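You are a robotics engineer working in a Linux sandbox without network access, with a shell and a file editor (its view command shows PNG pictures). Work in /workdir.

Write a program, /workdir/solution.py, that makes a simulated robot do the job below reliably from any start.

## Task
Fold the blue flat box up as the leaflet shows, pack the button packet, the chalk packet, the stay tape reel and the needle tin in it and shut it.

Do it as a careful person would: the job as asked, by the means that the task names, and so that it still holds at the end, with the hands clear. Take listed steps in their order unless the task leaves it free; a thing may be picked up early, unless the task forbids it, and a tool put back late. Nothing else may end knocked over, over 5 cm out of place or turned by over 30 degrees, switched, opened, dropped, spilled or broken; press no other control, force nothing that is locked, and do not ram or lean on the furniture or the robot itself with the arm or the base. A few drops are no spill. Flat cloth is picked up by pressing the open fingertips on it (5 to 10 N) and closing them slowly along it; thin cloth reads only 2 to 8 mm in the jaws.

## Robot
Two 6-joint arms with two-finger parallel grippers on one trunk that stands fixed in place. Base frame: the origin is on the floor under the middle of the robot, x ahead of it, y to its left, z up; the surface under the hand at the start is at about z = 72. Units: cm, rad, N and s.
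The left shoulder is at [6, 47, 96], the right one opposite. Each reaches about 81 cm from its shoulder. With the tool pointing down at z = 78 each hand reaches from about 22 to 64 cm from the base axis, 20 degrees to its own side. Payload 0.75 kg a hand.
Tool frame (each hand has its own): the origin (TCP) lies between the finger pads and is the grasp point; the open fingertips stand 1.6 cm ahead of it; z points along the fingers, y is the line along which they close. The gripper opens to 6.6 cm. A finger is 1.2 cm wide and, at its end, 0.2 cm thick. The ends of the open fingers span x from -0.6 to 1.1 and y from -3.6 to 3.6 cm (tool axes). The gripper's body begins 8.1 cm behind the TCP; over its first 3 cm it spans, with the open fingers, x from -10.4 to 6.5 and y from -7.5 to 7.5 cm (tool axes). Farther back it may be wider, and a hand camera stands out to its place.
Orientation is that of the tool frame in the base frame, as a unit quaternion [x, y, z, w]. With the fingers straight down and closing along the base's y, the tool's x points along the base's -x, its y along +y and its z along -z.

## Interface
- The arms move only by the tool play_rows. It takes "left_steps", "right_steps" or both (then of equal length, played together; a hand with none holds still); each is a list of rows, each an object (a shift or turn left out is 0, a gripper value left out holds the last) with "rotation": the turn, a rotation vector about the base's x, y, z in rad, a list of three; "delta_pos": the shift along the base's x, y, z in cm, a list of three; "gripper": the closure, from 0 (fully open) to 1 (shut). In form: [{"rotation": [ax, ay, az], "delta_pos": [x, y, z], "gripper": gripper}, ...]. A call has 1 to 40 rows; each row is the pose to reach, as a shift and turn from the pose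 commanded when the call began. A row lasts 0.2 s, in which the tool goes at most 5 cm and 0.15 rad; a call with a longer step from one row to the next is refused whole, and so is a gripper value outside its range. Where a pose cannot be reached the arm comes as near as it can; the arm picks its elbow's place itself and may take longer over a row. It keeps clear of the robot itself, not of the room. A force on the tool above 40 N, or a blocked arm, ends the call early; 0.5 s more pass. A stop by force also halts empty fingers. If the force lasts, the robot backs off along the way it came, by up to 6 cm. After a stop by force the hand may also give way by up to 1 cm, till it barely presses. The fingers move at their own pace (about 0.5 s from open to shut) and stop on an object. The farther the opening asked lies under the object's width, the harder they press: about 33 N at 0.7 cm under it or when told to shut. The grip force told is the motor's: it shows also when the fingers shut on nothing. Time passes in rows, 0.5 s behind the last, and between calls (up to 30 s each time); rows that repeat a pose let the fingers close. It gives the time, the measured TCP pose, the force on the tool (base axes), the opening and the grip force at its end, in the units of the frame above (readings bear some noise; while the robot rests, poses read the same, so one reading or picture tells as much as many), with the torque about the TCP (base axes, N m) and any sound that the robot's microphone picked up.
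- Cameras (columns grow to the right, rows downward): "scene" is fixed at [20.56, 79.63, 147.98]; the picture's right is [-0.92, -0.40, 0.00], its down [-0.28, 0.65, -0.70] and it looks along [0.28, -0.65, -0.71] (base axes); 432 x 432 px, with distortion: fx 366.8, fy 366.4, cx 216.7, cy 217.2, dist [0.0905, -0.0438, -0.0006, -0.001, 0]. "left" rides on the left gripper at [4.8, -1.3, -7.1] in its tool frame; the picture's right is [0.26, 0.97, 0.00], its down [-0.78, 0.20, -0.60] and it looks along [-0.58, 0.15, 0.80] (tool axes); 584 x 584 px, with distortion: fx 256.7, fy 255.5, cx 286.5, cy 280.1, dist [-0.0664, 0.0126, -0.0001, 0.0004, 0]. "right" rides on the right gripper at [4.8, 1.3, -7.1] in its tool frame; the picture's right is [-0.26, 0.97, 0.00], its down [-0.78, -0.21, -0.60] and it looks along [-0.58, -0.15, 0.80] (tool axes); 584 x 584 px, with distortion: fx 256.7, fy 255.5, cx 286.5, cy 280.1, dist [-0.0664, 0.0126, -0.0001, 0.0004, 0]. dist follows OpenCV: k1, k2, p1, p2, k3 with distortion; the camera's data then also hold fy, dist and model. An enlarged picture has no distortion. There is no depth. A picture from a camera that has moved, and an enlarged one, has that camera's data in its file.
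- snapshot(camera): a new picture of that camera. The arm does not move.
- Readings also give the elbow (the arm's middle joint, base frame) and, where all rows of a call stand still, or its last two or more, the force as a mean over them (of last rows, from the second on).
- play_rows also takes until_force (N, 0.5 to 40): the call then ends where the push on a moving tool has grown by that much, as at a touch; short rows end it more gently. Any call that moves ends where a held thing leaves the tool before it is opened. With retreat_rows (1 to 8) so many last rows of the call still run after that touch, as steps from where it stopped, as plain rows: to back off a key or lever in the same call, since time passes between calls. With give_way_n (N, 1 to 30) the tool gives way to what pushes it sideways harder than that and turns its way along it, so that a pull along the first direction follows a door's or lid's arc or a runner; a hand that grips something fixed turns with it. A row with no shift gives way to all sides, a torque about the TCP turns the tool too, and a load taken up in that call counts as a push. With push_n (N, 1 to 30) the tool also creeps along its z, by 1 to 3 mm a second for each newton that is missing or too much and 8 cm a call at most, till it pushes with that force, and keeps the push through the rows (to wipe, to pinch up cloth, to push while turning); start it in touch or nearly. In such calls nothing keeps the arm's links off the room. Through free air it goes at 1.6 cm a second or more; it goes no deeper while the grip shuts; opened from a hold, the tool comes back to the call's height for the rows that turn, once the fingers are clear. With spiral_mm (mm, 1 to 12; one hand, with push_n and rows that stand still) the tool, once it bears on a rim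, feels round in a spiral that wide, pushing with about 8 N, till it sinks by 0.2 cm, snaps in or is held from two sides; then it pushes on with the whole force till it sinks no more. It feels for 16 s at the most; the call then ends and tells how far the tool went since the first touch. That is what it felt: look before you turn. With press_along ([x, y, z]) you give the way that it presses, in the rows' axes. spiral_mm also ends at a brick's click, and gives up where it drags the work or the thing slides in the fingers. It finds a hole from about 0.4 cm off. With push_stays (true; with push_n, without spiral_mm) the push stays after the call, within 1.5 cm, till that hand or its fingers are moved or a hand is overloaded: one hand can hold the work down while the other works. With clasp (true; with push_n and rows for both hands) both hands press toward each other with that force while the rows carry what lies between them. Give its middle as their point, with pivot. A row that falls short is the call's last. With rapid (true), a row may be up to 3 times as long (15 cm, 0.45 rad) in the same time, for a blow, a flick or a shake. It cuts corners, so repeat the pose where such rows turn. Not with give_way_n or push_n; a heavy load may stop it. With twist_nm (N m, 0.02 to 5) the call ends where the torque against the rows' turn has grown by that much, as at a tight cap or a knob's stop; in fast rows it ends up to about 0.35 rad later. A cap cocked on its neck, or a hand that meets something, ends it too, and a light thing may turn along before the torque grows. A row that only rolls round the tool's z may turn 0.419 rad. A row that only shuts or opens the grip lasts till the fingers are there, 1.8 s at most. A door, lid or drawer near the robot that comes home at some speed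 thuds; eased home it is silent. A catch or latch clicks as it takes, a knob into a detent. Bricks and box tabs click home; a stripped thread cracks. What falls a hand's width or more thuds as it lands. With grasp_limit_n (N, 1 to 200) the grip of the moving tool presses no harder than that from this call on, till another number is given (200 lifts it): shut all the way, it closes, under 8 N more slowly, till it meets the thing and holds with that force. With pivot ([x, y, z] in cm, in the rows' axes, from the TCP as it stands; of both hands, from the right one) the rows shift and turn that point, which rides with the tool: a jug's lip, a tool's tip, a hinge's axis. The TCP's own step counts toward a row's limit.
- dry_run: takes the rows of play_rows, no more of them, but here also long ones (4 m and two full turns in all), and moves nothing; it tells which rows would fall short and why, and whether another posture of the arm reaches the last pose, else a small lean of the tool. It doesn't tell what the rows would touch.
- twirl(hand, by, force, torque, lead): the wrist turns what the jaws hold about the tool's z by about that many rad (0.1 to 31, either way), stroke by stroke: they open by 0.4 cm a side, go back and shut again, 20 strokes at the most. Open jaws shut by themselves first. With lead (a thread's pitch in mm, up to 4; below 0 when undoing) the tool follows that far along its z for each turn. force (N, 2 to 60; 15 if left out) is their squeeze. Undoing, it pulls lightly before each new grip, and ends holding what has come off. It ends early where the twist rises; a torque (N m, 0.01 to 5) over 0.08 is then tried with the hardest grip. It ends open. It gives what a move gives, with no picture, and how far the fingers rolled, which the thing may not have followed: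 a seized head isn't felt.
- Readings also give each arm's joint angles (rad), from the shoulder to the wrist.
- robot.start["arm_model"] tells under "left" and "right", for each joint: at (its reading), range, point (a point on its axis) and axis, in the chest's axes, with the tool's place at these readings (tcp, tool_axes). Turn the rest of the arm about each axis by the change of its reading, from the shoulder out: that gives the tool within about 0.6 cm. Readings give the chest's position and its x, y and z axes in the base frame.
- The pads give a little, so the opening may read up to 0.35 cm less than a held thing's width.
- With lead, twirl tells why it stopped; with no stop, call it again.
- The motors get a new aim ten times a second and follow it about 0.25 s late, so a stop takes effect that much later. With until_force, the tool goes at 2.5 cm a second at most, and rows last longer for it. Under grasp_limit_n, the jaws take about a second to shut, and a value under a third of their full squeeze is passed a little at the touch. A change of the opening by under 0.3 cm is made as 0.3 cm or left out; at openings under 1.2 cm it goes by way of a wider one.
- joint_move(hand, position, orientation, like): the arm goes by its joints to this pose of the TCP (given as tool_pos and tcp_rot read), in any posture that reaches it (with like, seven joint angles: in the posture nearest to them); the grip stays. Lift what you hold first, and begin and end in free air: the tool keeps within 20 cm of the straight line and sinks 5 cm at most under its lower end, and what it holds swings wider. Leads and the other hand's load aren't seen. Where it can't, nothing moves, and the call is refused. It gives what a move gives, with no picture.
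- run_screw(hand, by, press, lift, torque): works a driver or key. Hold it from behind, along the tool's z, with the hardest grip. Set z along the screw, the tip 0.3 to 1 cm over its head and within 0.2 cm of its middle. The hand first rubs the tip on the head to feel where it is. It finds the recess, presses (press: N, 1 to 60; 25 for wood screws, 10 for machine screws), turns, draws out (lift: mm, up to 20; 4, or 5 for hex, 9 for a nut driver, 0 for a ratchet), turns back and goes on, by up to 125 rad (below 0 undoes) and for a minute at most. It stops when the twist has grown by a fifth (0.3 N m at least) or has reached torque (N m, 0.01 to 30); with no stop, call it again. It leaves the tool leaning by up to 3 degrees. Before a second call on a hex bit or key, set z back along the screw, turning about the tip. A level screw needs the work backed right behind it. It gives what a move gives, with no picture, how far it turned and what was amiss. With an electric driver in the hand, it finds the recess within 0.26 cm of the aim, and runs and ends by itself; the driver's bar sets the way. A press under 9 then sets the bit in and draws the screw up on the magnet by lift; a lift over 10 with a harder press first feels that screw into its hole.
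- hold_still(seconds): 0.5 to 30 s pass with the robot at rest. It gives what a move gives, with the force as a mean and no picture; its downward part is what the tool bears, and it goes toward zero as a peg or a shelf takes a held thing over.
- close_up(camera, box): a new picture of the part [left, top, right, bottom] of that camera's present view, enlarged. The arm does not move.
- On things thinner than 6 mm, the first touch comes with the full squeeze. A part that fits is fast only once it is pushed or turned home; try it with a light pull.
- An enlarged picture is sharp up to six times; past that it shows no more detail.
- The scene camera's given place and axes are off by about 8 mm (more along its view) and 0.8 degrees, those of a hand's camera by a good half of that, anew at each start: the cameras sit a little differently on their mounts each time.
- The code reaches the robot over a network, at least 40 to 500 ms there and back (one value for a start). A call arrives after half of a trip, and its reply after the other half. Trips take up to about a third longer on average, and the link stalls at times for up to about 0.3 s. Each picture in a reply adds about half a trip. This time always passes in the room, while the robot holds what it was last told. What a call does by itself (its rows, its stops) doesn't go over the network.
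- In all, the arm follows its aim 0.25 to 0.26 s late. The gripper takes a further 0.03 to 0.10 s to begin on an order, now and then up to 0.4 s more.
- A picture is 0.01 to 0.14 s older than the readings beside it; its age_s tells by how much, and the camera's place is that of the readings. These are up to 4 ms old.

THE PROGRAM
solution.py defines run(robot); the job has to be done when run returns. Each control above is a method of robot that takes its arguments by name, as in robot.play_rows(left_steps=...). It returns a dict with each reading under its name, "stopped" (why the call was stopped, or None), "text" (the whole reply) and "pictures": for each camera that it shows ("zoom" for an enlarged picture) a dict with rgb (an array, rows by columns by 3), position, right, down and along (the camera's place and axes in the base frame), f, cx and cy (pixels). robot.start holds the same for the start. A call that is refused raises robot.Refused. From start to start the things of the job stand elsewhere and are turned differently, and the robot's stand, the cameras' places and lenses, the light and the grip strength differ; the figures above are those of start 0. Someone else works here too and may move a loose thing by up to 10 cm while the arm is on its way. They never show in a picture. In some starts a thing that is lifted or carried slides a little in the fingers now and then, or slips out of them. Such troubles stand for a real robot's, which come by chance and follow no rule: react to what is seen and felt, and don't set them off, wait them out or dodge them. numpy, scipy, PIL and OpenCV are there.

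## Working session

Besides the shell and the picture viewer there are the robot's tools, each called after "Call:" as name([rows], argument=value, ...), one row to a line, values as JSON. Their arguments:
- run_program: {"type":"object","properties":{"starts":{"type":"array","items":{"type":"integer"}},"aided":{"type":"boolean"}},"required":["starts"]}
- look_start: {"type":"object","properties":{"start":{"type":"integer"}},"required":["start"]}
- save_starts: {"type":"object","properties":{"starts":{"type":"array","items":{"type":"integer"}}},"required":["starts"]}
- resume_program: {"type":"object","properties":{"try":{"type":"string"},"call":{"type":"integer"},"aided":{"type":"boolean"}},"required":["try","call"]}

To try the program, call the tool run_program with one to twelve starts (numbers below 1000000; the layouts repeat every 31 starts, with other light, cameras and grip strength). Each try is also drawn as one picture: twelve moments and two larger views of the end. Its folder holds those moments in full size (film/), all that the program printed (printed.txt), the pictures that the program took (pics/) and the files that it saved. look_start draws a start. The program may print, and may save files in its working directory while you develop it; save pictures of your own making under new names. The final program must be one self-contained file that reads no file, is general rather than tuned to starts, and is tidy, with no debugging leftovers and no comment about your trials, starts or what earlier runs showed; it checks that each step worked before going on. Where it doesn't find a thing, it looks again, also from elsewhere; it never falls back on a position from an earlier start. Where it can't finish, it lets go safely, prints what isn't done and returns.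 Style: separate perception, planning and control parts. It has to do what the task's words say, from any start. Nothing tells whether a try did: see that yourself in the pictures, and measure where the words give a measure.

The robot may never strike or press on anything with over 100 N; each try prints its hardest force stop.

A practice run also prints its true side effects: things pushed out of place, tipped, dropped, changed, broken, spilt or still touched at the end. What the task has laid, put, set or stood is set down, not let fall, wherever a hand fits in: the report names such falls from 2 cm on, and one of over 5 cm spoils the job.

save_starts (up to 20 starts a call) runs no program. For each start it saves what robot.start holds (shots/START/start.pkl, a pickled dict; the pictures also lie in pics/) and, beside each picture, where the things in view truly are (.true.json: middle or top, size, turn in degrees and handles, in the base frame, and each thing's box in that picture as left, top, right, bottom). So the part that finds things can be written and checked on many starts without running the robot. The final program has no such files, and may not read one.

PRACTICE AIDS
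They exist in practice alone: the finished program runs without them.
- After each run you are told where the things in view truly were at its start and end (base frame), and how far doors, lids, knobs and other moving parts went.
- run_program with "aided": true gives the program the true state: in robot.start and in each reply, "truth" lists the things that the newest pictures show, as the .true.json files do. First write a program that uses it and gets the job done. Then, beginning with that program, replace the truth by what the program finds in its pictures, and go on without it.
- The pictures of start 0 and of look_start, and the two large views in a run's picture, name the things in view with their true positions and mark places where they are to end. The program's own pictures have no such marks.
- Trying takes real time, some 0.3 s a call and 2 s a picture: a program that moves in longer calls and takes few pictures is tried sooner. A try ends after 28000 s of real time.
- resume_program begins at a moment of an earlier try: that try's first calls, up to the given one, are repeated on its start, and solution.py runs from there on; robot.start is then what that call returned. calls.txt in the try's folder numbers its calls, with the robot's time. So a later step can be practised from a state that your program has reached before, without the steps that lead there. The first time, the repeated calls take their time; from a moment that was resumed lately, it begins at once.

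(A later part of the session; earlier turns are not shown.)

```bash
cd /workdir && cat src/n_folder.py dev/dev.py mk.py
```

```text
# ---------------------------------------------------------------- control: folding

class Mishap(Exception):
    """A handling broke off; it may be tried again after a new look."""


class Folder(Bench):
    """Folds the blank up with the left hand, move by move, looking after each at what it has done."""

    MOST_TRIES = {"pry": 8, "pinch": 5, "roll": 4, "squeeze": 3, "press": 4, "drag": 5}

    def __init__(self, robot):
        super().__init__(robot)
        self.tries = Counter()

    @property
    def locked(self):
        """The double wall's two tabs click as they go home."""
        return self.body.clicks >= 2 or (self.tries["press", "wall top"] >= 3 and self.carton.angles["front wall"] > 85)

    def fold(self):
        while move := next_move(self.carton, self.tries, self.locked, self.room, self.left.linkage, self.left.joints):
            self.perform(move)

    def perform(self, move):
        arm = self.left
        if self.tries[move.key] >= (25 if move.goal else self.MOST_TRIES[move.skill]):
            raise Trouble(f"the {move.name} would not go where it should")
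        way = self.reach(arm, move.plan)
        if way is None:
            return
        self.tries[move.key] += 1
        before = self.carton
        try:
            getattr(self, move.skill)(arm, way)
        except Mishap:
            arm.unload()
            arm.grip(arm.opening + 2.0, grasp_limit_n=200)
            self.leave(arm, 4.0)
        after = before.changed(move.outcome, move.goal)
        spreads = {name: 3.0 for name in FOLDS if before.angles[name] > 3}
        spreads.update({name: 8 + 0.3 * abs(angle - before.angles[name]) for name, angle in move.outcome.items()})
        self.look(arm, [after, between(before, after, 0.5), before], 1.5, 8, spreads)

    @staticmethod
    def play(arm, poses, openings=None, **options):
        if not arm.play(poses, openings, **options):
            raise Mishap

    def descend(self, arm, way, pose, opening):
        """From over the way's start to this pose just short of the carton."""
        if not arm.glide(way.hover, pose, opening=opening, grasp_limit_n=200):
            raise Mishap
        arm.settle(pose, 0.15, 2)

    def pry(self, arm, way):
        axis, holding = way.crease.R[:, 1], 25 * EZ + 6 * way.crease.R[:, 0]

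        def lean(degrees, closing=0.0):
            over = Pose.about(arm.fingertip(-way.flip), -axis * np.radians(degrees))
            pose = over @ arm.loaded(0.6 * (arm.force - holding))
            return pose.shifted(-way.flip * pose.R[:, 1] * closing / 2)

        opening = way.openings[0] + 0.5
        above = pry_pose(way.crease, way.inset, way.leans[0] + 1.3, opening, way.flip, 0.4)
        self.descend(arm, way, above, opening)
        self.play(arm, [above.shifted(-0.65 * EZ)] * 2)
        arm.press(holding, 3.5)
        for _ in range(5):
            if arm.torque @ axis > 0.25:
                break
            self.play(arm, [lean(0.9)])
        self.play(arm, [arm.pose], opening - 1.8, grasp_limit_n=5)
        for _ in range(5):
            if arm.torque @ axis < 0.12:
                break
            self.play(arm, [lean(-0.8)])
        seat = arm.opening - way.openings[0]
        for stage, width in enumerate(way.openings[1:] + seat):
            step = lean(way.leans[stage + 1] - way.leans[stage], way.openings[stage] - way.openings[stage + 1])
            self.play(arm, [step], width - 1.6, grasp_limit_n=min(6 + stage, 8))
            if arm.opening < width - 1.0:
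                break
        else:
            arm.wait(4)
        arm.play([arm.loaded(arm.force).shifted(0.3 * EZ)] * 2)
        clear = arm.pose.shifted(0.5 * EZ + 0.5 * way.flip * arm.pose.R[:, 1])
        arm.play([clear] * 2, min(FULL_OPENING, arm.opening + 1.4), grasp_limit_n=200)
        self.leave(arm, 5.0)

    def take(self, arm, way):
        """Slip the fingers round the panel's rim and shut them."""
        entry, first = way.poses[0], way.poses[1].shifted(0.1 * EZ)
        self.descend(arm, way, entry.shifted(-(way.hold.depth + 0.8) * entry.R[:, 2]), way.opening)
        if not arm.glide(entry, step=1.0):
            raise Mishap
        if way.scoops:
            raised = first.shifted(way.flip * first.R[:, 1] * (way.opening - CARD) / 2)
            poses = [entry.toward(raised, k / 3) for k in (1, 2, 3)] + [raised.toward(first, k / 3) for k in (1, 2, 3)]
            self.play(arm, poses + [first] * 2, way.opening * np.array([1, 1, 1, 0.66, 0.33, 0, 0, 0]))
        else:
            self.play(arm, [first] * 3, 0.0)
        if arm.opening < 0.08 + way.hold.thickness / 2:
            raise Mishap

    def lead(self, arm, way):
        """Lead the pinched panel along the way's legs, keeping the carton pressed to the table where they ask."""
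        lift = 0.1
        for leg in way.legs:
            lift = lift if leg.lift is None else leg.lift
            count = len(leg.states) - 1
            for indices in np.array_split(np.arange(1, count + 1), max(1, round(count / leg.stage))):
                poses = [way.hold.pose(leg.states[index], way.flip).shifted(lift * EZ) for index in indices]
                self.play(arm, poses + poses[-1:])
                if arm.opening < 0.08:
                    raise Mishap
                if leg.bear is not None:
                    lift += np.clip((arm.force[2] - leg.bear) / 30, -0.3, 0.4)
            if leg.press:
                arm.press(leg.press * EZ, 3.5)
            if leg.pause:
                arm.wait(leg.pause)
            if leg.press and leg.pause:
                arm.unload()

    def pinch(self, arm, way):
        self.take(arm, way)
        self.lead(arm, way)
        arm.play([arm.pose] * 3, 2.2 + way.hold.thickness)
        self.leave(arm, way.hold.depth + 1.5)

    def drag(self, arm, way):
        self.descend(arm, way, way.poses[0].shifted(0.4 * EZ), 5.0)
        self.play(arm, [way.poses[0].shifted(-0.1 * EZ)] * 2)
        arm.press(14 * EZ, 4)
        for pose in way.poses[2::2] + way.poses[-1:] * 3:
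            aim = Pose([*pose.p[:2], arm.pose.p[2] + np.clip((arm.force[2] - 14) / 30, -0.3, 0.3)], pose.R)
            if not arm.glide(aim, step=1.0):
                raise Mishap
        arm.unload()
        self.leave(arm, 2.0)

    def roll(self, arm, way):
        self.body.clicks = 0
        self.take(arm, way)
        self.lead(arm, way)
        for last, (finger, *key) in zip(way.keys, way.keys[1:]):
            count = int(max(abs(key[1] - last[2]) / 6, abs(key[2] - last[3]) / 0.4, 2)) + 1
            points, elevations, openings = (np.linspace(a, b, count + 1) for a, b in zip(last[1:], key))
            poses = [fork_pose(way.crease, way.flip, finger, *row) for row in zip(points, elevations, openings)][1:]
            self.play(arm, poses + poses[-1:] * 2, [*openings, openings[-1]])
        self.clamp(arm, way)

    def squeeze(self, arm, way):
        self.descend(arm, way, way.poses[0].shifted(5.2 * EZ), 5.0)
        if not arm.glide(way.poses[0], step=1.0):
            raise Mishap
        self.clamp(arm, way)

    def clamp(self, arm, way):
        """Squeeze the foot of the double wall, rocking the hand so that the tabs slide over the floor."""
        pose = fork_pose(way.crease, way.flip, 1, (CARD / 2, 0.9), 90, 1.0)
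        self.play(arm, [pose] * 3, 0.0)
        for rock in (6, -4, 6, 0):
            if arm.opening > 0.95 or rock == 0:
                self.play(arm, [Pose.about(way.crease.p, way.crease.R[:, 1] * np.radians(rock)) @ pose] * 2)
        arm.play([pose] * 3, 2.6)
        self.leave(arm, 5.5)

    def press(self, arm, way):
        self.descend(arm, way, way.poses[0].shifted(0.1 * EZ), 1.5)
        for force in (10, 20, 28):
            arm.press(force * EZ)
        arm.unload()
        self.leave(arm, 2.0)


import sys, pickle, time, base64, zlib, traceback
np.set_printoptions(precision=2, suppress=True, linewidth=170)
LOG=open('log.txt','w'); TRUTH={}; FRESH=[]; NV=[0]
def log(*a):
    print(*a,file=LOG); LOG.flush()
def short(n): return n.replace('blue flat box','').strip() or 'box'
ABBR={n:''.join(w[0] for w in n.split()).upper() for n in FOLDS}; ABBR['lid']='LID'; ABBR['lid flap']='FLAP'
_call=Body.call; CALLS=[]
def _logged(self,control,**a):
    r=_call(self,control,**a)
    CALLS.append((control,a,{k:v for k,v in r.items() if k not in('pictures','truth')}))
    if r.get('truth'):
        FRESH[:]=[short(t['name']) for t in r['truth']]
        for t in r['truth']: TRUTH[short(t['name'])]=t
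    extra=[l[:130] for l in r['text'].split('\n') if not l.startswith(('left_','right_','chest','clock','left joints','right joints','stops so far')) and 'as much as was asked' not in l]
    if control in('play_rows','joint_move','hold_still') and (extra or r['stopped']): log('   !',self.robot._n-1+OFFSET[0],control,r['stopped'] or '',[e for e in extra if not r['stopped'] or r['stopped'][:20] not in e])
    return r
Body.call=_logged
def fmt(angles): return ' '.join(f'{ABBR[n]}={v:.0f}' for n,v in angles.items() if abs(v)>1.5)
def truth_line():
    if 'box' not in TRUTH: return ''
    b=TRUTH['box']; return f"T({b['centre'][0]},{b['centre'][1]},{b['yaw']:.0f}{' tilt %d'%b['tilt'] if b['tilt'] else ''}) "+fmt({n:TRUTH[n]['now'] for n in FOLDS if n in FRESH and 'now' in TRUTH[n]})
def est(B,tag=''):
    c=B.carton; log(f"#{B.body.robot._n-1} {tag} E({c.pose.p[0]:.1f},{c.pose.p[1]:.1f},{c.pose.yaw:.1f}) {fmt(c.angles)} | {truth_line()}")
def state(B,arm,tag,frame,aim=None):
    p=frame.inverse()@arm.pose; s=''
    if aim is not None: s=f'err {frame.R.T@(arm.pose.p-aim.p)} {np.degrees(frame.R.T@rotvec_of(arm.pose.R@aim.R.T)).round(1)}'
    log(f"#{B.body.robot._n-1} {tag} tip {p([TIP_X,0,TIP_Z])} {s} F {(frame.R.T@arm.force).round(0)} w {arm.opening} g {B.body.readings[arm.hand+'_grip_force']:.0f} | {truth_line()}")
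def draw(pic,cam,carton):
    im=pic.rgb.copy(); ch,pts,J,e=edge_evidence(pic,cam,carton,3)
    for uv,m in zip(pic.project(pts,cam),e): cv2.circle(im,tuple(int(v) for v in uv*16),16,(255,255,0) if abs(m)<2.5 else (255,0,0),-1,cv2.LINE_AA,4)
    return im
def save(im,tag):
    NV[0]+=1; cv2.imwrite(f'v_{NV[0]:03d}_{tag}.jpg',im[...,::-1])
DRAW=False; VERB=0; LAST=[]
_conv=is_convincing
def is_convincing(tracker,pictures,folds):
    r=_conv(tracker,pictures,folds); LAST[:]=[len(pictures),rim_share(tracker,pictures)]
    if not r: log('   unsure',len(pictures),f'{LAST[1]:.2f}',{ABBR[n]:(round(tracker.carton.angles[n]),*map(int,tracker.agreement(pictures,fold=n))) for n in folds})
    if DRAW or not r:
        for p in pictures[-2:]: save(draw(p,tracker.camera(p)[0],tracker.carton),'fit')
    return r
_perform=Folder.perform; _glance=Bench.glance; _play=Arm.play; _easiest=easiest; EASE=[None]; NM=[0]; STOP=[None]
def easiest(*a):
    r=_easiest(*a); EASE[0]=(r[0],round(r[2],2)); return r
def diffs(B):
    c=B.carton; b=TRUTH.get('box'); o=[]
    for n in FOLDS:
        t=TRUTH[n].get('now') if n in TRUTH and n in FRESH else None
        if abs(c.angles[n])>2.5 or abs(t or 0)>2.5: o.append(f"{ABBR[n]}{c.angles[n]:.0f}"+(f"/{t:.0f}" if t is not None and abs(t-c.angles[n])>2.5 else '' if t is not None else '?'))
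    return f"({c.pose.p[0]:.1f},{c.pose.p[1]:.1f},{c.pose.yaw:.0f})"+(f"[{b['centre'][0]-c.pose.p[0]:.1f},{b['centre'][1]-c.pose.p[1]:.1f},{wrap_deg(b['yaw']-c.pose.yaw):.0f}] " if b else ' ')+' '.join(o)
class Halt(Exception): pass
def perform(B,move):
    if STOP[0] and STOP[0](B,move): raise Halt
    checkpoint(B,f'm{B.count:02d}',quiet=True); n=B.body.robot._n-1+OFFSET[0]; B.count+=1; NOTE[:]=[]
    try: _perform(B,move)
    finally: log(f"m{B.count-1:02d} #{n} {move.skill} {ABBR.get(move.name,'')}{'>(%.0f,%.0f,%.0f)'%(*move.goal.p[:2],move.goal.yaw) if move.goal else ''} {' '.join(NOTE)} v{LAST[0]}:{LAST[1]:.2f} {diffs(B)}")
LAST[:]=[0,0]; NOTE=[]
def glance(B,arm):
    NOTE.append(f'e{EASE[0]}'); p=B.carton.pose; r=_glance(B,arm); g=pose_gap(p,B.carton.pose)
    if not r or g>.15: NOTE.append(f'glance {g:.2f}' if r else 'MOVED')
    return r
def play(arm,poses,*a,**k):
    r=_play(arm,poses,*a,**k)
    if VERB: R=arm.tracker.carton.pose.R; P=arm.tracker.carton.pose.inverse()@arm.pose; log(f"  #{arm.body.robot._n-1+OFFSET[0]} {arm.hand[0]} {sys._getframe(1).f_code.co_name[:5]}/{sys._getframe(2).f_code.co_name[:5]} tip {P([TIP_X,0,TIP_Z])} el {np.degrees(np.arcsin(-arm.pose.R[2,2])):.0f} F {(R.T@arm.force).round()} M {(R.T@arm.torque).round(1)} w {arm.opening} | "+(truth_line() if VERB is True else ' '.join(f"{ABBR[n]}={TRUTH[n]['now']:.0f}" for n in FOLDS if ABBR[n] in VERB and n in FRESH)))
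    return r
Folder.perform=perform; Bench.glance=glance; Arm.play=play; Bench.count=0
def _mis(self,*a): NOTE.append('MISHAP:'+sys._getframe(1).f_code.co_name+'/'+sys._getframe(2).f_code.co_name)
Mishap.__init__=_mis
def peek(B,point,size=28,tag='peek'):
    w=B.first['scene']; cam=B.tracker.camera(w)[0]; uv=w.project(np.array(point,float),cam); h=size/2*w.focal[0]/np.linalg.norm(point-cam.p)
    c=np.clip(uv-h,0,w.size-1-2*h); r=B.body.call('close_up',camera='scene',box=[int(v) for v in(*c,*(c+2*h))]); save(r['pictures']['zoom']['rgb'],tag)
def handpic(B,arm,tag='hand'): save(B.body.call('snapshot',camera=arm.hand)['pictures'][arm.hand]['rgb'],tag)
def checkpoint(B,name,extra=None,quiet=False):
    B.body.call('hold_still',seconds=0.5); n=B.body.robot._n-1
    t=B.tracker; pose=lambda p:(p.p,p.R)
    d=dict(errors=t.errors,cov=t.cov,carton=(pose(t.carton.pose),t.carton.angles),truth=TRUTH,fresh=FRESH,room=B.room.__dict__,extra=extra,more=dict(count=B.count,tries=dict(B.tries),clicks=B.body.clicks,board=pose(B.board) if B.board else None),readings={k:v for k,v in B.body.readings.items() if k.startswith(('left_','right_'))},start=B.start)
    open(f'ck_{name}_{n+OFFSET[0]}.pkz','wb').write(zlib.compress(pickle.dumps(d)))
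    if not quiet: log('checkpoint',name,n+OFFSET[0])
OFFSET=[0]
class Shim:
    def __init__(s,robot,start): s.__dict__.update(_r=robot,start=start)
    def __getattr__(s,k): return getattr(s._r,k)
def begin(robot,cls=None):
    cls=cls or Folder
    if not globals().get('CK'):
        B=cls(robot); B.start={k:v for k,v in robot.start.items() if k!='truth'}
        B.start['pictures']={k:{**v,'rgb':np.zeros_like(v['rgb'])} for k,v in B.start['pictures'].items()}
        for t in robot.start.get('truth',[]): TRUTH[short(t['name'])]=t; FRESH.append(short(t['name']))
        return B
    d=pickle.loads(zlib.decompress(base64.b64decode(CK))); B=cls(Shim(robot,d['start'])); B.start=d['start']; B.body.readings.update(d['readings'])
    t=B.tracker; t.errors=d['errors']; t.cov=d['cov']; t.carton=Carton(Pose(*d['carton'][0]),d['carton'][1]); TRUTH.update(d['truth']); FRESH[:]=d['fresh']; B.room.__dict__.update(d['room']); B.extra=d['extra']
    m=d.get('more')
    if m: B.count=m['count']; B.tries=Counter(m['tries']); B.body.clicks=m['clicks']; B.board=Pose(*m['board']) if m['board'] else None
    OFFSET[0]=CKN-(robot._n-1)
    return B
def run(robot):
    t0=time.time(); B=begin(robot,globals().get('Job'))
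    try: experiment(B)
    except Halt: log('halt')
    except Trouble as t: log('TROUBLE',t)
    except Exception: log(traceback.format_exc())
    pickle.dump(CALLS,open('calls.pkl','wb'))
    log(f"end #{robot._n-1} clock {B.body.readings['clock']} real {time.time()-t0:.0f}")
#!/usr/bin/env python3
"""mk.py experiment.py [run checkpoint] : dev build.  mk.py final : tidy build"""
import sys,glob,zlib,base64,os
src=''.join(open(f).read() for f in sorted(glob.glob('/workdir/src/*.py')))
if sys.argv[1]!='final':
    src+=open('/workdir/dev/dev.py').read()+'\n'+''.join(open(f).read()+'\n' for f in sys.argv[1].split(','))
    if len(sys.argv)>2:
        r=(sys.argv[2].split('s')+['*'])[:2]; f=glob.glob(f'/workdir/runs/{int(r[0]):03d}_start{r[1]}/ck_{sys.argv[3]}_*.pk?')[0]; n=int(f[:-4].split('_')[-1])
        src+=f"\nCK={base64.b64encode((zlib.compress(open(f,'rb').read()) if f[-1]=='l' else open(f,'rb').read()))!r}\nCKN={n}\n"; print('resume',f.split('/')[-2],n)
compile(src,'solution.py','exec'); open('/workdir/solution.py','w').write(src)
```

```bash
cd /workdir && cat src/d_vision.py src/e_tracker.py
```

```text
# ---------------------------------------------------------------- perception: pictures and edges

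def disc(radius):
    return cv2.getStructuringElement(cv2.MORPH_ELLIPSE, (2 * radius + 1, 2 * radius + 1))


def sample(image, pixels, outside=0.0):
    pixels = np.float32(np.clip(pixels, -1e4, 1e4))
    return cv2.remap(image, pixels[..., 0], pixels[..., 1], cv2.INTER_LINEAR, borderValue=outside)


class Picture:
    """A camera picture with its lens, and maps of what is card and what is robot."""

    def __init__(self, camera, data, joints=None):
        self.camera, self.joints, self.rgb = camera, joints, data["rgb"]
        self.pose = Pose(data["position"], axes_from(data["along"], data["down"]))
        self.focal = np.array([data["f"], data.get("fy", data["f"])])
        self.centre = np.array([data["cx"], data["cy"]])
        self.dist = np.array(data.get("dist", np.zeros(5)), float)
        self.size = np.array(self.rgb.shape[1::-1])
        self.smooth = cv2.GaussianBlur(np.float32(self.rgb), (0, 0), 0.8)
        red, green, blue = cv2.split(self.smooth)
        self.blue = blue - (red + green) / 2
        self.card = np.float32((blue > 1.04 * green + 1) & (blue + 6 > 1.4 * (red + 6)))
        self.chroma = self.smooth.max(-1) - self.smooth.min(-1)
        self.hidden = self.fingers = np.zeros_like(self.blue)
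        grey = np.uint8((self.smooth.max(-1) < 115) & (self.chroma < 0.14 * self.smooth.max(-1) + 6))
        self.hide(cv2.morphologyEx(grey, cv2.MORPH_OPEN, disc(5)), 3)

    def hide(self, mask, margin):
        self.hidden = np.maximum(self.hidden, cv2.dilate(mask, disc(margin)))

    def hide_fingers(self, mount, opening, margin):
        mask = np.zeros(self.blue.shape, np.uint8)
        for side in (-1, 1):
            corners = finger_corners(opening, side)
            edges = np.linspace(corners[:-4], corners[4:], 6).reshape(-1, 3)
            edges = edges[mount.inverse()(edges)[:, 2] > 1.0]
            outline = np.vstack([self.project(edges, mount), [self.centre + [400 * side, 400]]])
            cv2.fillConvexPoly(mask, cv2.convexHull(np.int32(outline)), 1)
        self.fingers = np.float32(mask)
        self.hide(mask, margin)

    def project(self, points, pose):
        """Pixels of points; far outside the picture for what is not ahead of the lens."""
        local = pose.inverse()(points)
        flat = local[..., :2] / np.maximum(local[..., 2:], 1e-3)
        r2 = np.minimum((flat ** 2).sum(-1, keepdims=True), 4.0)
        return flat * (1 + self.dist[0] * r2 + self.dist[1] * r2 ** 2) * self.focal + self.centre

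    def slopes(self, points, pose):
        """Pixel change per cm of the points' motion."""
        pixels = self.project(points, pose)
        return np.stack([self.project(points + 0.01 * e, pose) - pixels for e in np.eye(3)], -1) * 100

    def rays(self, pixels, pose):
        bent = (np.asarray(pixels, float) - self.centre) / self.focal
        flat = bent
        for _ in range(8):
            r2 = (flat ** 2).sum(-1, keepdims=True)
            flat = bent / (1 + self.dist[0] * r2 + self.dist[1] * r2 ** 2)
        return np.concatenate([flat, np.ones_like(r2)], -1) @ pose.R.T

    def in_view(self, pixels, margin=0):
        return ((pixels >= margin) & (pixels < self.size - 1 - margin)).all(-1)


def design_rim(spacing=0.45):
    """Points along all panel edges: panel, place, outward direction and the panel across a crease."""
    names, rim = list(PANELS), []
    for name, panel in PANELS.items():
        joined = [other for other in names if PANELS[other].parent == name or panel.parent == other]
        holes = [anticlockwise(slot)[::-1] for slot in SLOTS] if name == "floor" else []
        for outline in [panel.outline] + holes:
            for a, b in zip(outline, np.roll(outline, -1, 0)):
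                count = int(np.linalg.norm(b - a) / spacing)
                outward = unit([b[1] - a[1], a[0] - b[0]])
                for share in (np.arange(count) + 0.5) / max(count, 1):
                    point = a + share * (b - a)
                    if name == "inner wall" and outward[1] < -0.9 and TAB_SPAN[0] < abs(point[0]) < TAB_SPAN[1]:
                        continue
                    across = [other for other in joined
                              if inside_polygon((point + 0.05 * outward)[None], PANELS[other].outline)[0] > 0]
                    rim.append((names.index(name), [*point, 0], [*outward, 0], names.index((across + [name])[0])))
    return [np.array(column) for column in zip(*rim)]


RIM_PANEL, RIM_POINT, RIM_OUTWARD, RIM_ACROSS = design_rim()
RIM_MOVED_BY = np.array([[fold in lineage(name) for fold in FOLDS] for name in PANELS])[RIM_PANEL]


def visible_rim(carton, eye):
    """The rim points at which a blue face ends as seen from the eye: indices, places, outward steps, normals."""
    placed = list(carton.placements().values())
    R, p = np.array([q.R for q in placed]), np.array([q.p for q in placed])
    facing = np.sign(((eye - p) * R[:, :, 2]).sum(1))
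    normal = R[RIM_PANEL, :, 2] * facing[RIM_PANEL, None]
    points = np.einsum("nij,nj->ni", R[RIM_PANEL], RIM_POINT) + p[RIM_PANEL] + normal * CARD / 2
    outward = np.einsum("nij,nj->ni", R[RIM_PANEL], RIM_OUTWARD)
    sight = eye - points
    keep = (RIM_ACROSS == RIM_PANEL) | (facing[RIM_ACROSS] != facing[RIM_PANEL])
    keep &= (sight * normal).sum(1) > 0.12 * np.linalg.norm(sight, axis=1)
    for index, (panel, pose) in enumerate(zip(PANELS.values(), placed)):
        start, way = pose.inverse()(points), sight @ pose.R
        share = (facing[index] * CARD / 2 - start[:, 2]) / np.where(np.abs(way[:, 2]) < 1e-6, 1e-6, way[:, 2])
        hit = start[:, :2] + share[:, None] * way[:, :2]
        blocks = (share * np.linalg.norm(sight, axis=1) > 0.25) & (share < 1) & (RIM_PANEL != index)
        keep &= ~(blocks & (inside_polygon(hit, panel.outline) > -0.15))
    chosen = np.flatnonzero(keep)
    return chosen, points[chosen], outward[chosen], normal[chosen]


def find_edges(picture, pixels, normals, reach):
    """How far along each normal the blue really ends (nan where no clear edge lies within reach)."""
    steps = np.arange(-reach - 3.0, reach + 3.5)
    line = pixels[:, None] + steps[None, :, None] * normals[:, None]
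    blue, card, hidden = sample(picture.blue, line), sample(picture.card, line), sample(picture.hidden, line, 1.0)
    drop = blue[:, 1:-3] - blue[:, 3:-1]
    level = np.maximum(np.maximum(blue[:, :-4], blue[:, 1:-3]), 12.0)
    clear = (drop > 0.25 * level) & (np.maximum(card[:, :-4], card[:, 1:-3]) > 0.5)
    clear &= np.maximum(hidden[:, :-4], hidden[:, 4:]) < 0.1
    peak = clear[:, 1:-1] & (drop[:, 1:-1] >= drop[:, :-2]) & (drop[:, 1:-1] > drop[:, 2:])
    places = steps[3:-3]
    best = np.where(peak, np.abs(places), np.inf).argmin(1)
    rows = np.arange(len(pixels))
    before, top, after = drop[rows, best], drop[rows, best + 1], drop[rows, best + 2]
    fine = 0.5 * (before - after) / np.minimum(before - 2 * top + after, -1e-3)
    return np.where(peak[rows, best], places[best] + fine, np.nan)


def edge_evidence(picture, camera, carton, reach):
    """Rim points in open view: indices, places, pixel change per cm of their motion, pixel misses."""
    chosen, points, outward, faces = visible_rim(carton, camera.p)
    pixels = picture.project(points, camera)
    seen = picture.in_view(pixels, 4) & (sample(picture.hidden, pixels[None], 1.0)[0] < 0.1)
    chosen, points, outward, faces, pixels = (a[seen] for a in (chosen, points, outward, faces, pixels))
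    if len(chosen) == 0:
        return chosen, points, points, np.zeros(0)
    slopes = picture.slopes(points, camera)
    along = np.einsum("nij,nj->ni", slopes, np.cross(faces, outward))
    normals = along[:, ::-1] * [1, -1] / (np.linalg.norm(along, axis=1, keepdims=True) + 1e-9)
    normals *= np.sign((np.einsum("nij,nj->ni", slopes, outward) * normals).sum(1))[:, None]
    return chosen, points, np.einsum("ni,nij->nj", normals, slopes), find_edges(picture, pixels, normals, reach)


def find_fingertips(pictures, mount):
    """Tool points and pixels of the open fingers' foremost corners, from pictures with changing backdrops."""
    chroma = np.median([picture.chroma for picture in pictures], 0)
    found = []
    for side in (-1, 1):
        corners = finger_corners(FULL_OPENING, side)
        apex, low, back = pictures[0].project(corners[[0, 1, 7]], mount)
        ahead = unit(unit(apex - low) + unit(apex - back))
        left, top = np.int32(apex) - 45
        window = chroma[top:top + 90, left:left + 90]
        grey = np.uint8(window < np.percentile(window, [5, 75]).mean())
        _, labels, stats, _ = cv2.connectedComponentsWithStats(grey)
        pixels = np.argwhere(labels == 1 + stats[1:, cv2.CC_STAT_AREA].argmax())[:, ::-1] + [left, top]
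        foremost = pixels[np.argsort(pixels @ ahead)[-3:]].mean(0) + 1.2 * ahead
        if np.linalg.norm(foremost - apex) < 38:
            found.append((corners[0], foremost))
    return found


# ---------------------------------------------------------------- perception: calibration and tracking

BLOCK = {"left": slice(0, 12), "right": slice(12, 24), "scene": slice(24, 30)}
PLACE, ANGLES, UNKNOWNS = slice(30, 36), slice(36, 36 + len(FOLDS)), 36 + len(FOLDS)
HAND_SPREAD = [*np.radians([0.6, 0.6, 0.8, 2.0, 2.0, 3.0]), 0.45, 0.45, 0.45, *np.radians([0.4] * 3)]
SCENE_SPREAD = [1.0, 1.0, 1.0, *np.radians([0.8] * 3)]
SHAKE_SPREAD = np.array([0.05, 0.05, 0.05, *np.radians([0.1] * 3)])


class Tracker:
    """One joint estimate of the arms' joint offsets, the cameras' mounts and the carton's state."""

    def __init__(self, linkages, mounts):
        self.linkages, self.mounts = linkages, mounts
        self.errors = np.zeros(30)
        self.carton = Carton.on_table(0, 0, 0)
        self.cov = np.diag(np.square([*HAND_SPREAD, *HAND_SPREAD, *SCENE_SPREAD, 3, 3, 0.1, 1e-3, 1e-3, 0.1,
                                      *[2e-3] * len(FOLDS)]))

    def adopt(self, other):
        self.errors, self.carton, self.cov = other.errors, other.carton, other.cov

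    def offsets(self, hand):
        return self.errors[BLOCK[hand]][:6]

    def mount(self, hand):
        error = self.errors[BLOCK[hand]]
        return Pose(self.mounts[hand].p + error[6:9], turn(error[9:]) @ self.mounts[hand].R)

    def camera(self, picture):
        """Where the picture was really taken, and how that pose moves with the calibration."""
        error = self.errors[BLOCK[picture.camera]]
        if picture.camera == "scene":
            return Pose(picture.pose.p + error[:3], turn(error[3:]) @ picture.pose.R), np.eye(6)
        linkage = self.linkages[picture.camera]
        tool, points, axes = linkage.chain(picture.joints + error[:6])
        told = linkage.tool(picture.joints).inverse() @ picture.pose
        pose = tool @ Pose(told.p + error[6:9], turn(error[9:]) @ told.R)
        by_joints = np.vstack([np.cross(axes, pose.p - points).T, axes.T])
        return pose, np.hstack([by_joints, np.kron(np.eye(2), tool.R)])

    def expecting(self, carton, shift, yaw, folds):
        """A copy that takes the carton to be like this, give or take cm, degrees and degrees for the named folds."""
        spread = np.zeros(UNKNOWNS)
        spread[PLACE] = shift, shift, 0, 0, 0, np.radians(yaw)
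        spread[ANGLES] = np.radians([folds.get(name, 0.0) for name in FOLDS])
        other = copy.copy(self)
        other.carton, other.cov = carton, self.cov + np.diag(spread ** 2)
        return other

    def doubt(self, name):
        return np.degrees(np.sqrt(np.diag(self.cov)[ANGLES][FOLDS.index(name)]))

    def apply(self, errors, carton, change):
        self.errors = errors + change[:30]
        pose = Pose(carton.pose.p + change[PLACE][:3], turn(change[PLACE][3:]) @ carton.pose.R)
        angles = {name: carton.angles[name] + step for name, step in zip(FOLDS, np.degrees(change[ANGLES]))}
        self.carton = Carton(pose, angles)

    def edge_rows(self, picture, shake, reach):
        """Linear equations from one picture: by the unknowns, by its own shake, and the misses."""
        camera, by_errors = self.camera(picture)
        camera = Pose(camera.p + shake[:3], turn(shake[3:]) @ camera.R)
        chosen, points, slopes, misses = edge_evidence(picture, camera, self.carton, reach)
        found = np.isfinite(misses)
        chosen, points, slopes, misses = chosen[found], points[found], slopes[found], misses[found]
        by_camera = -np.hstack([slopes, np.cross(points - camera.p, slopes)])
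        rows = np.zeros((len(misses), UNKNOWNS))
        rows[:, BLOCK[picture.camera]] = by_camera @ by_errors
        rows[:, PLACE] = np.hstack([slopes, np.cross(points - self.carton.pose.p, slopes)])
        placed = self.carton.placements()
        hinges = np.array([placed[name](PANELS[name].hinge) for name in FOLDS])
        axes = np.array([placed[name].R @ PANELS[name].axis for name in FOLDS])
        swing = np.cross(axes, points[:, None] - hinges)
        rows[:, ANGLES] = np.einsum("nfi,ni->nf", swing, slopes) * RIM_MOVED_BY[chosen]
        return rows, by_camera, misses

    def fit(self, pictures, reaches, guess=None):
        """Correct everything by the carton's edges, seeking them within ever fewer pixels."""
        errors, carton, prior = self.errors, self.carton, np.linalg.inv(self.cov)
        state = np.zeros(UNKNOWNS + 6 * len(pictures))
        if guess is not None:
            state[PLACE] = np.r_[guess.pose.p - carton.pose.p, rotvec_of(guess.pose.R @ carton.pose.R.T)]
            state[ANGLES] = np.radians([guess.angles[name] - carton.angles[name] for name in FOLDS])
        stiffness = np.diag(np.r_[np.zeros(UNKNOWNS), np.tile(SHAKE_SPREAD ** -2, len(pictures))])
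        stiffness[:UNKNOWNS, :UNKNOWNS] = prior
        for reach in reaches:
            self.apply(errors, carton, state)
            blocks, misses = [], []
            for index, picture in enumerate(pictures):
                own = slice(UNKNOWNS + 6 * index, UNKNOWNS + 6 * index + 6)
                rows, by_camera, miss = self.edge_rows(picture, state[own], reach)
                blocks.append(np.pad(rows, ((0, 0), (0, 6 * len(pictures)))))
                blocks[-1][:, own] = by_camera
                misses.append(miss)
            rows, misses, step = np.vstack(blocks), np.concatenate(misses), np.zeros(len(state))
            for _ in range(4):
                weights = 1 / (1 + ((misses - rows @ step) / (0.3 * reach)) ** 2) / (1.0 + 0.4 * reach) ** 2
                information = stiffness + rows.T @ (rows * weights[:, None])
                step = np.linalg.solve(information, rows.T @ (weights * misses) - stiffness @ state)
            state = state + step
        self.apply(errors, carton, state)
        self.cov = np.linalg.inv(information)[:UNKNOWNS, :UNKNOWNS]

    def fit_fingertips(self, hand, pictures):
        """Correct a hand camera's mount by where it shows the fingertips."""
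        for point, pixel in find_fingertips(pictures, self.mount(hand)):
            mount = self.mount(hand)
            slopes = pictures[0].slopes(point[None], mount)[0]
            rows = np.zeros((2, UNKNOWNS))
            rows[:, BLOCK[hand]][:, 6:] = -np.hstack([slopes, np.cross(point - mount.p, slopes)])
            gain = self.cov @ rows.T @ np.linalg.inv(rows @ self.cov @ rows.T + 1.2 ** 2 * np.eye(2))
            self.apply(self.errors, self.carton, gain @ (pixel - pictures[0].project(point, mount)))
            self.cov = self.cov - gain @ rows @ self.cov

    def agreement(self, pictures, carton=None, fold=None):
        """How many rim points (of those that a fold moves) lie on an edge, and how many should show."""
        hits = total = 0
        for picture in pictures:
            chosen, _, _, misses = edge_evidence(picture, self.camera(picture)[0], carton or self.carton, 3)
            counted = RIM_MOVED_BY[chosen, FOLDS.index(fold)] if fold else np.ones(len(chosen), bool)
            hits, total = hits + (np.abs(misses[counted]) < 2.5).sum(), total + counted.sum()
        return hits, total
```

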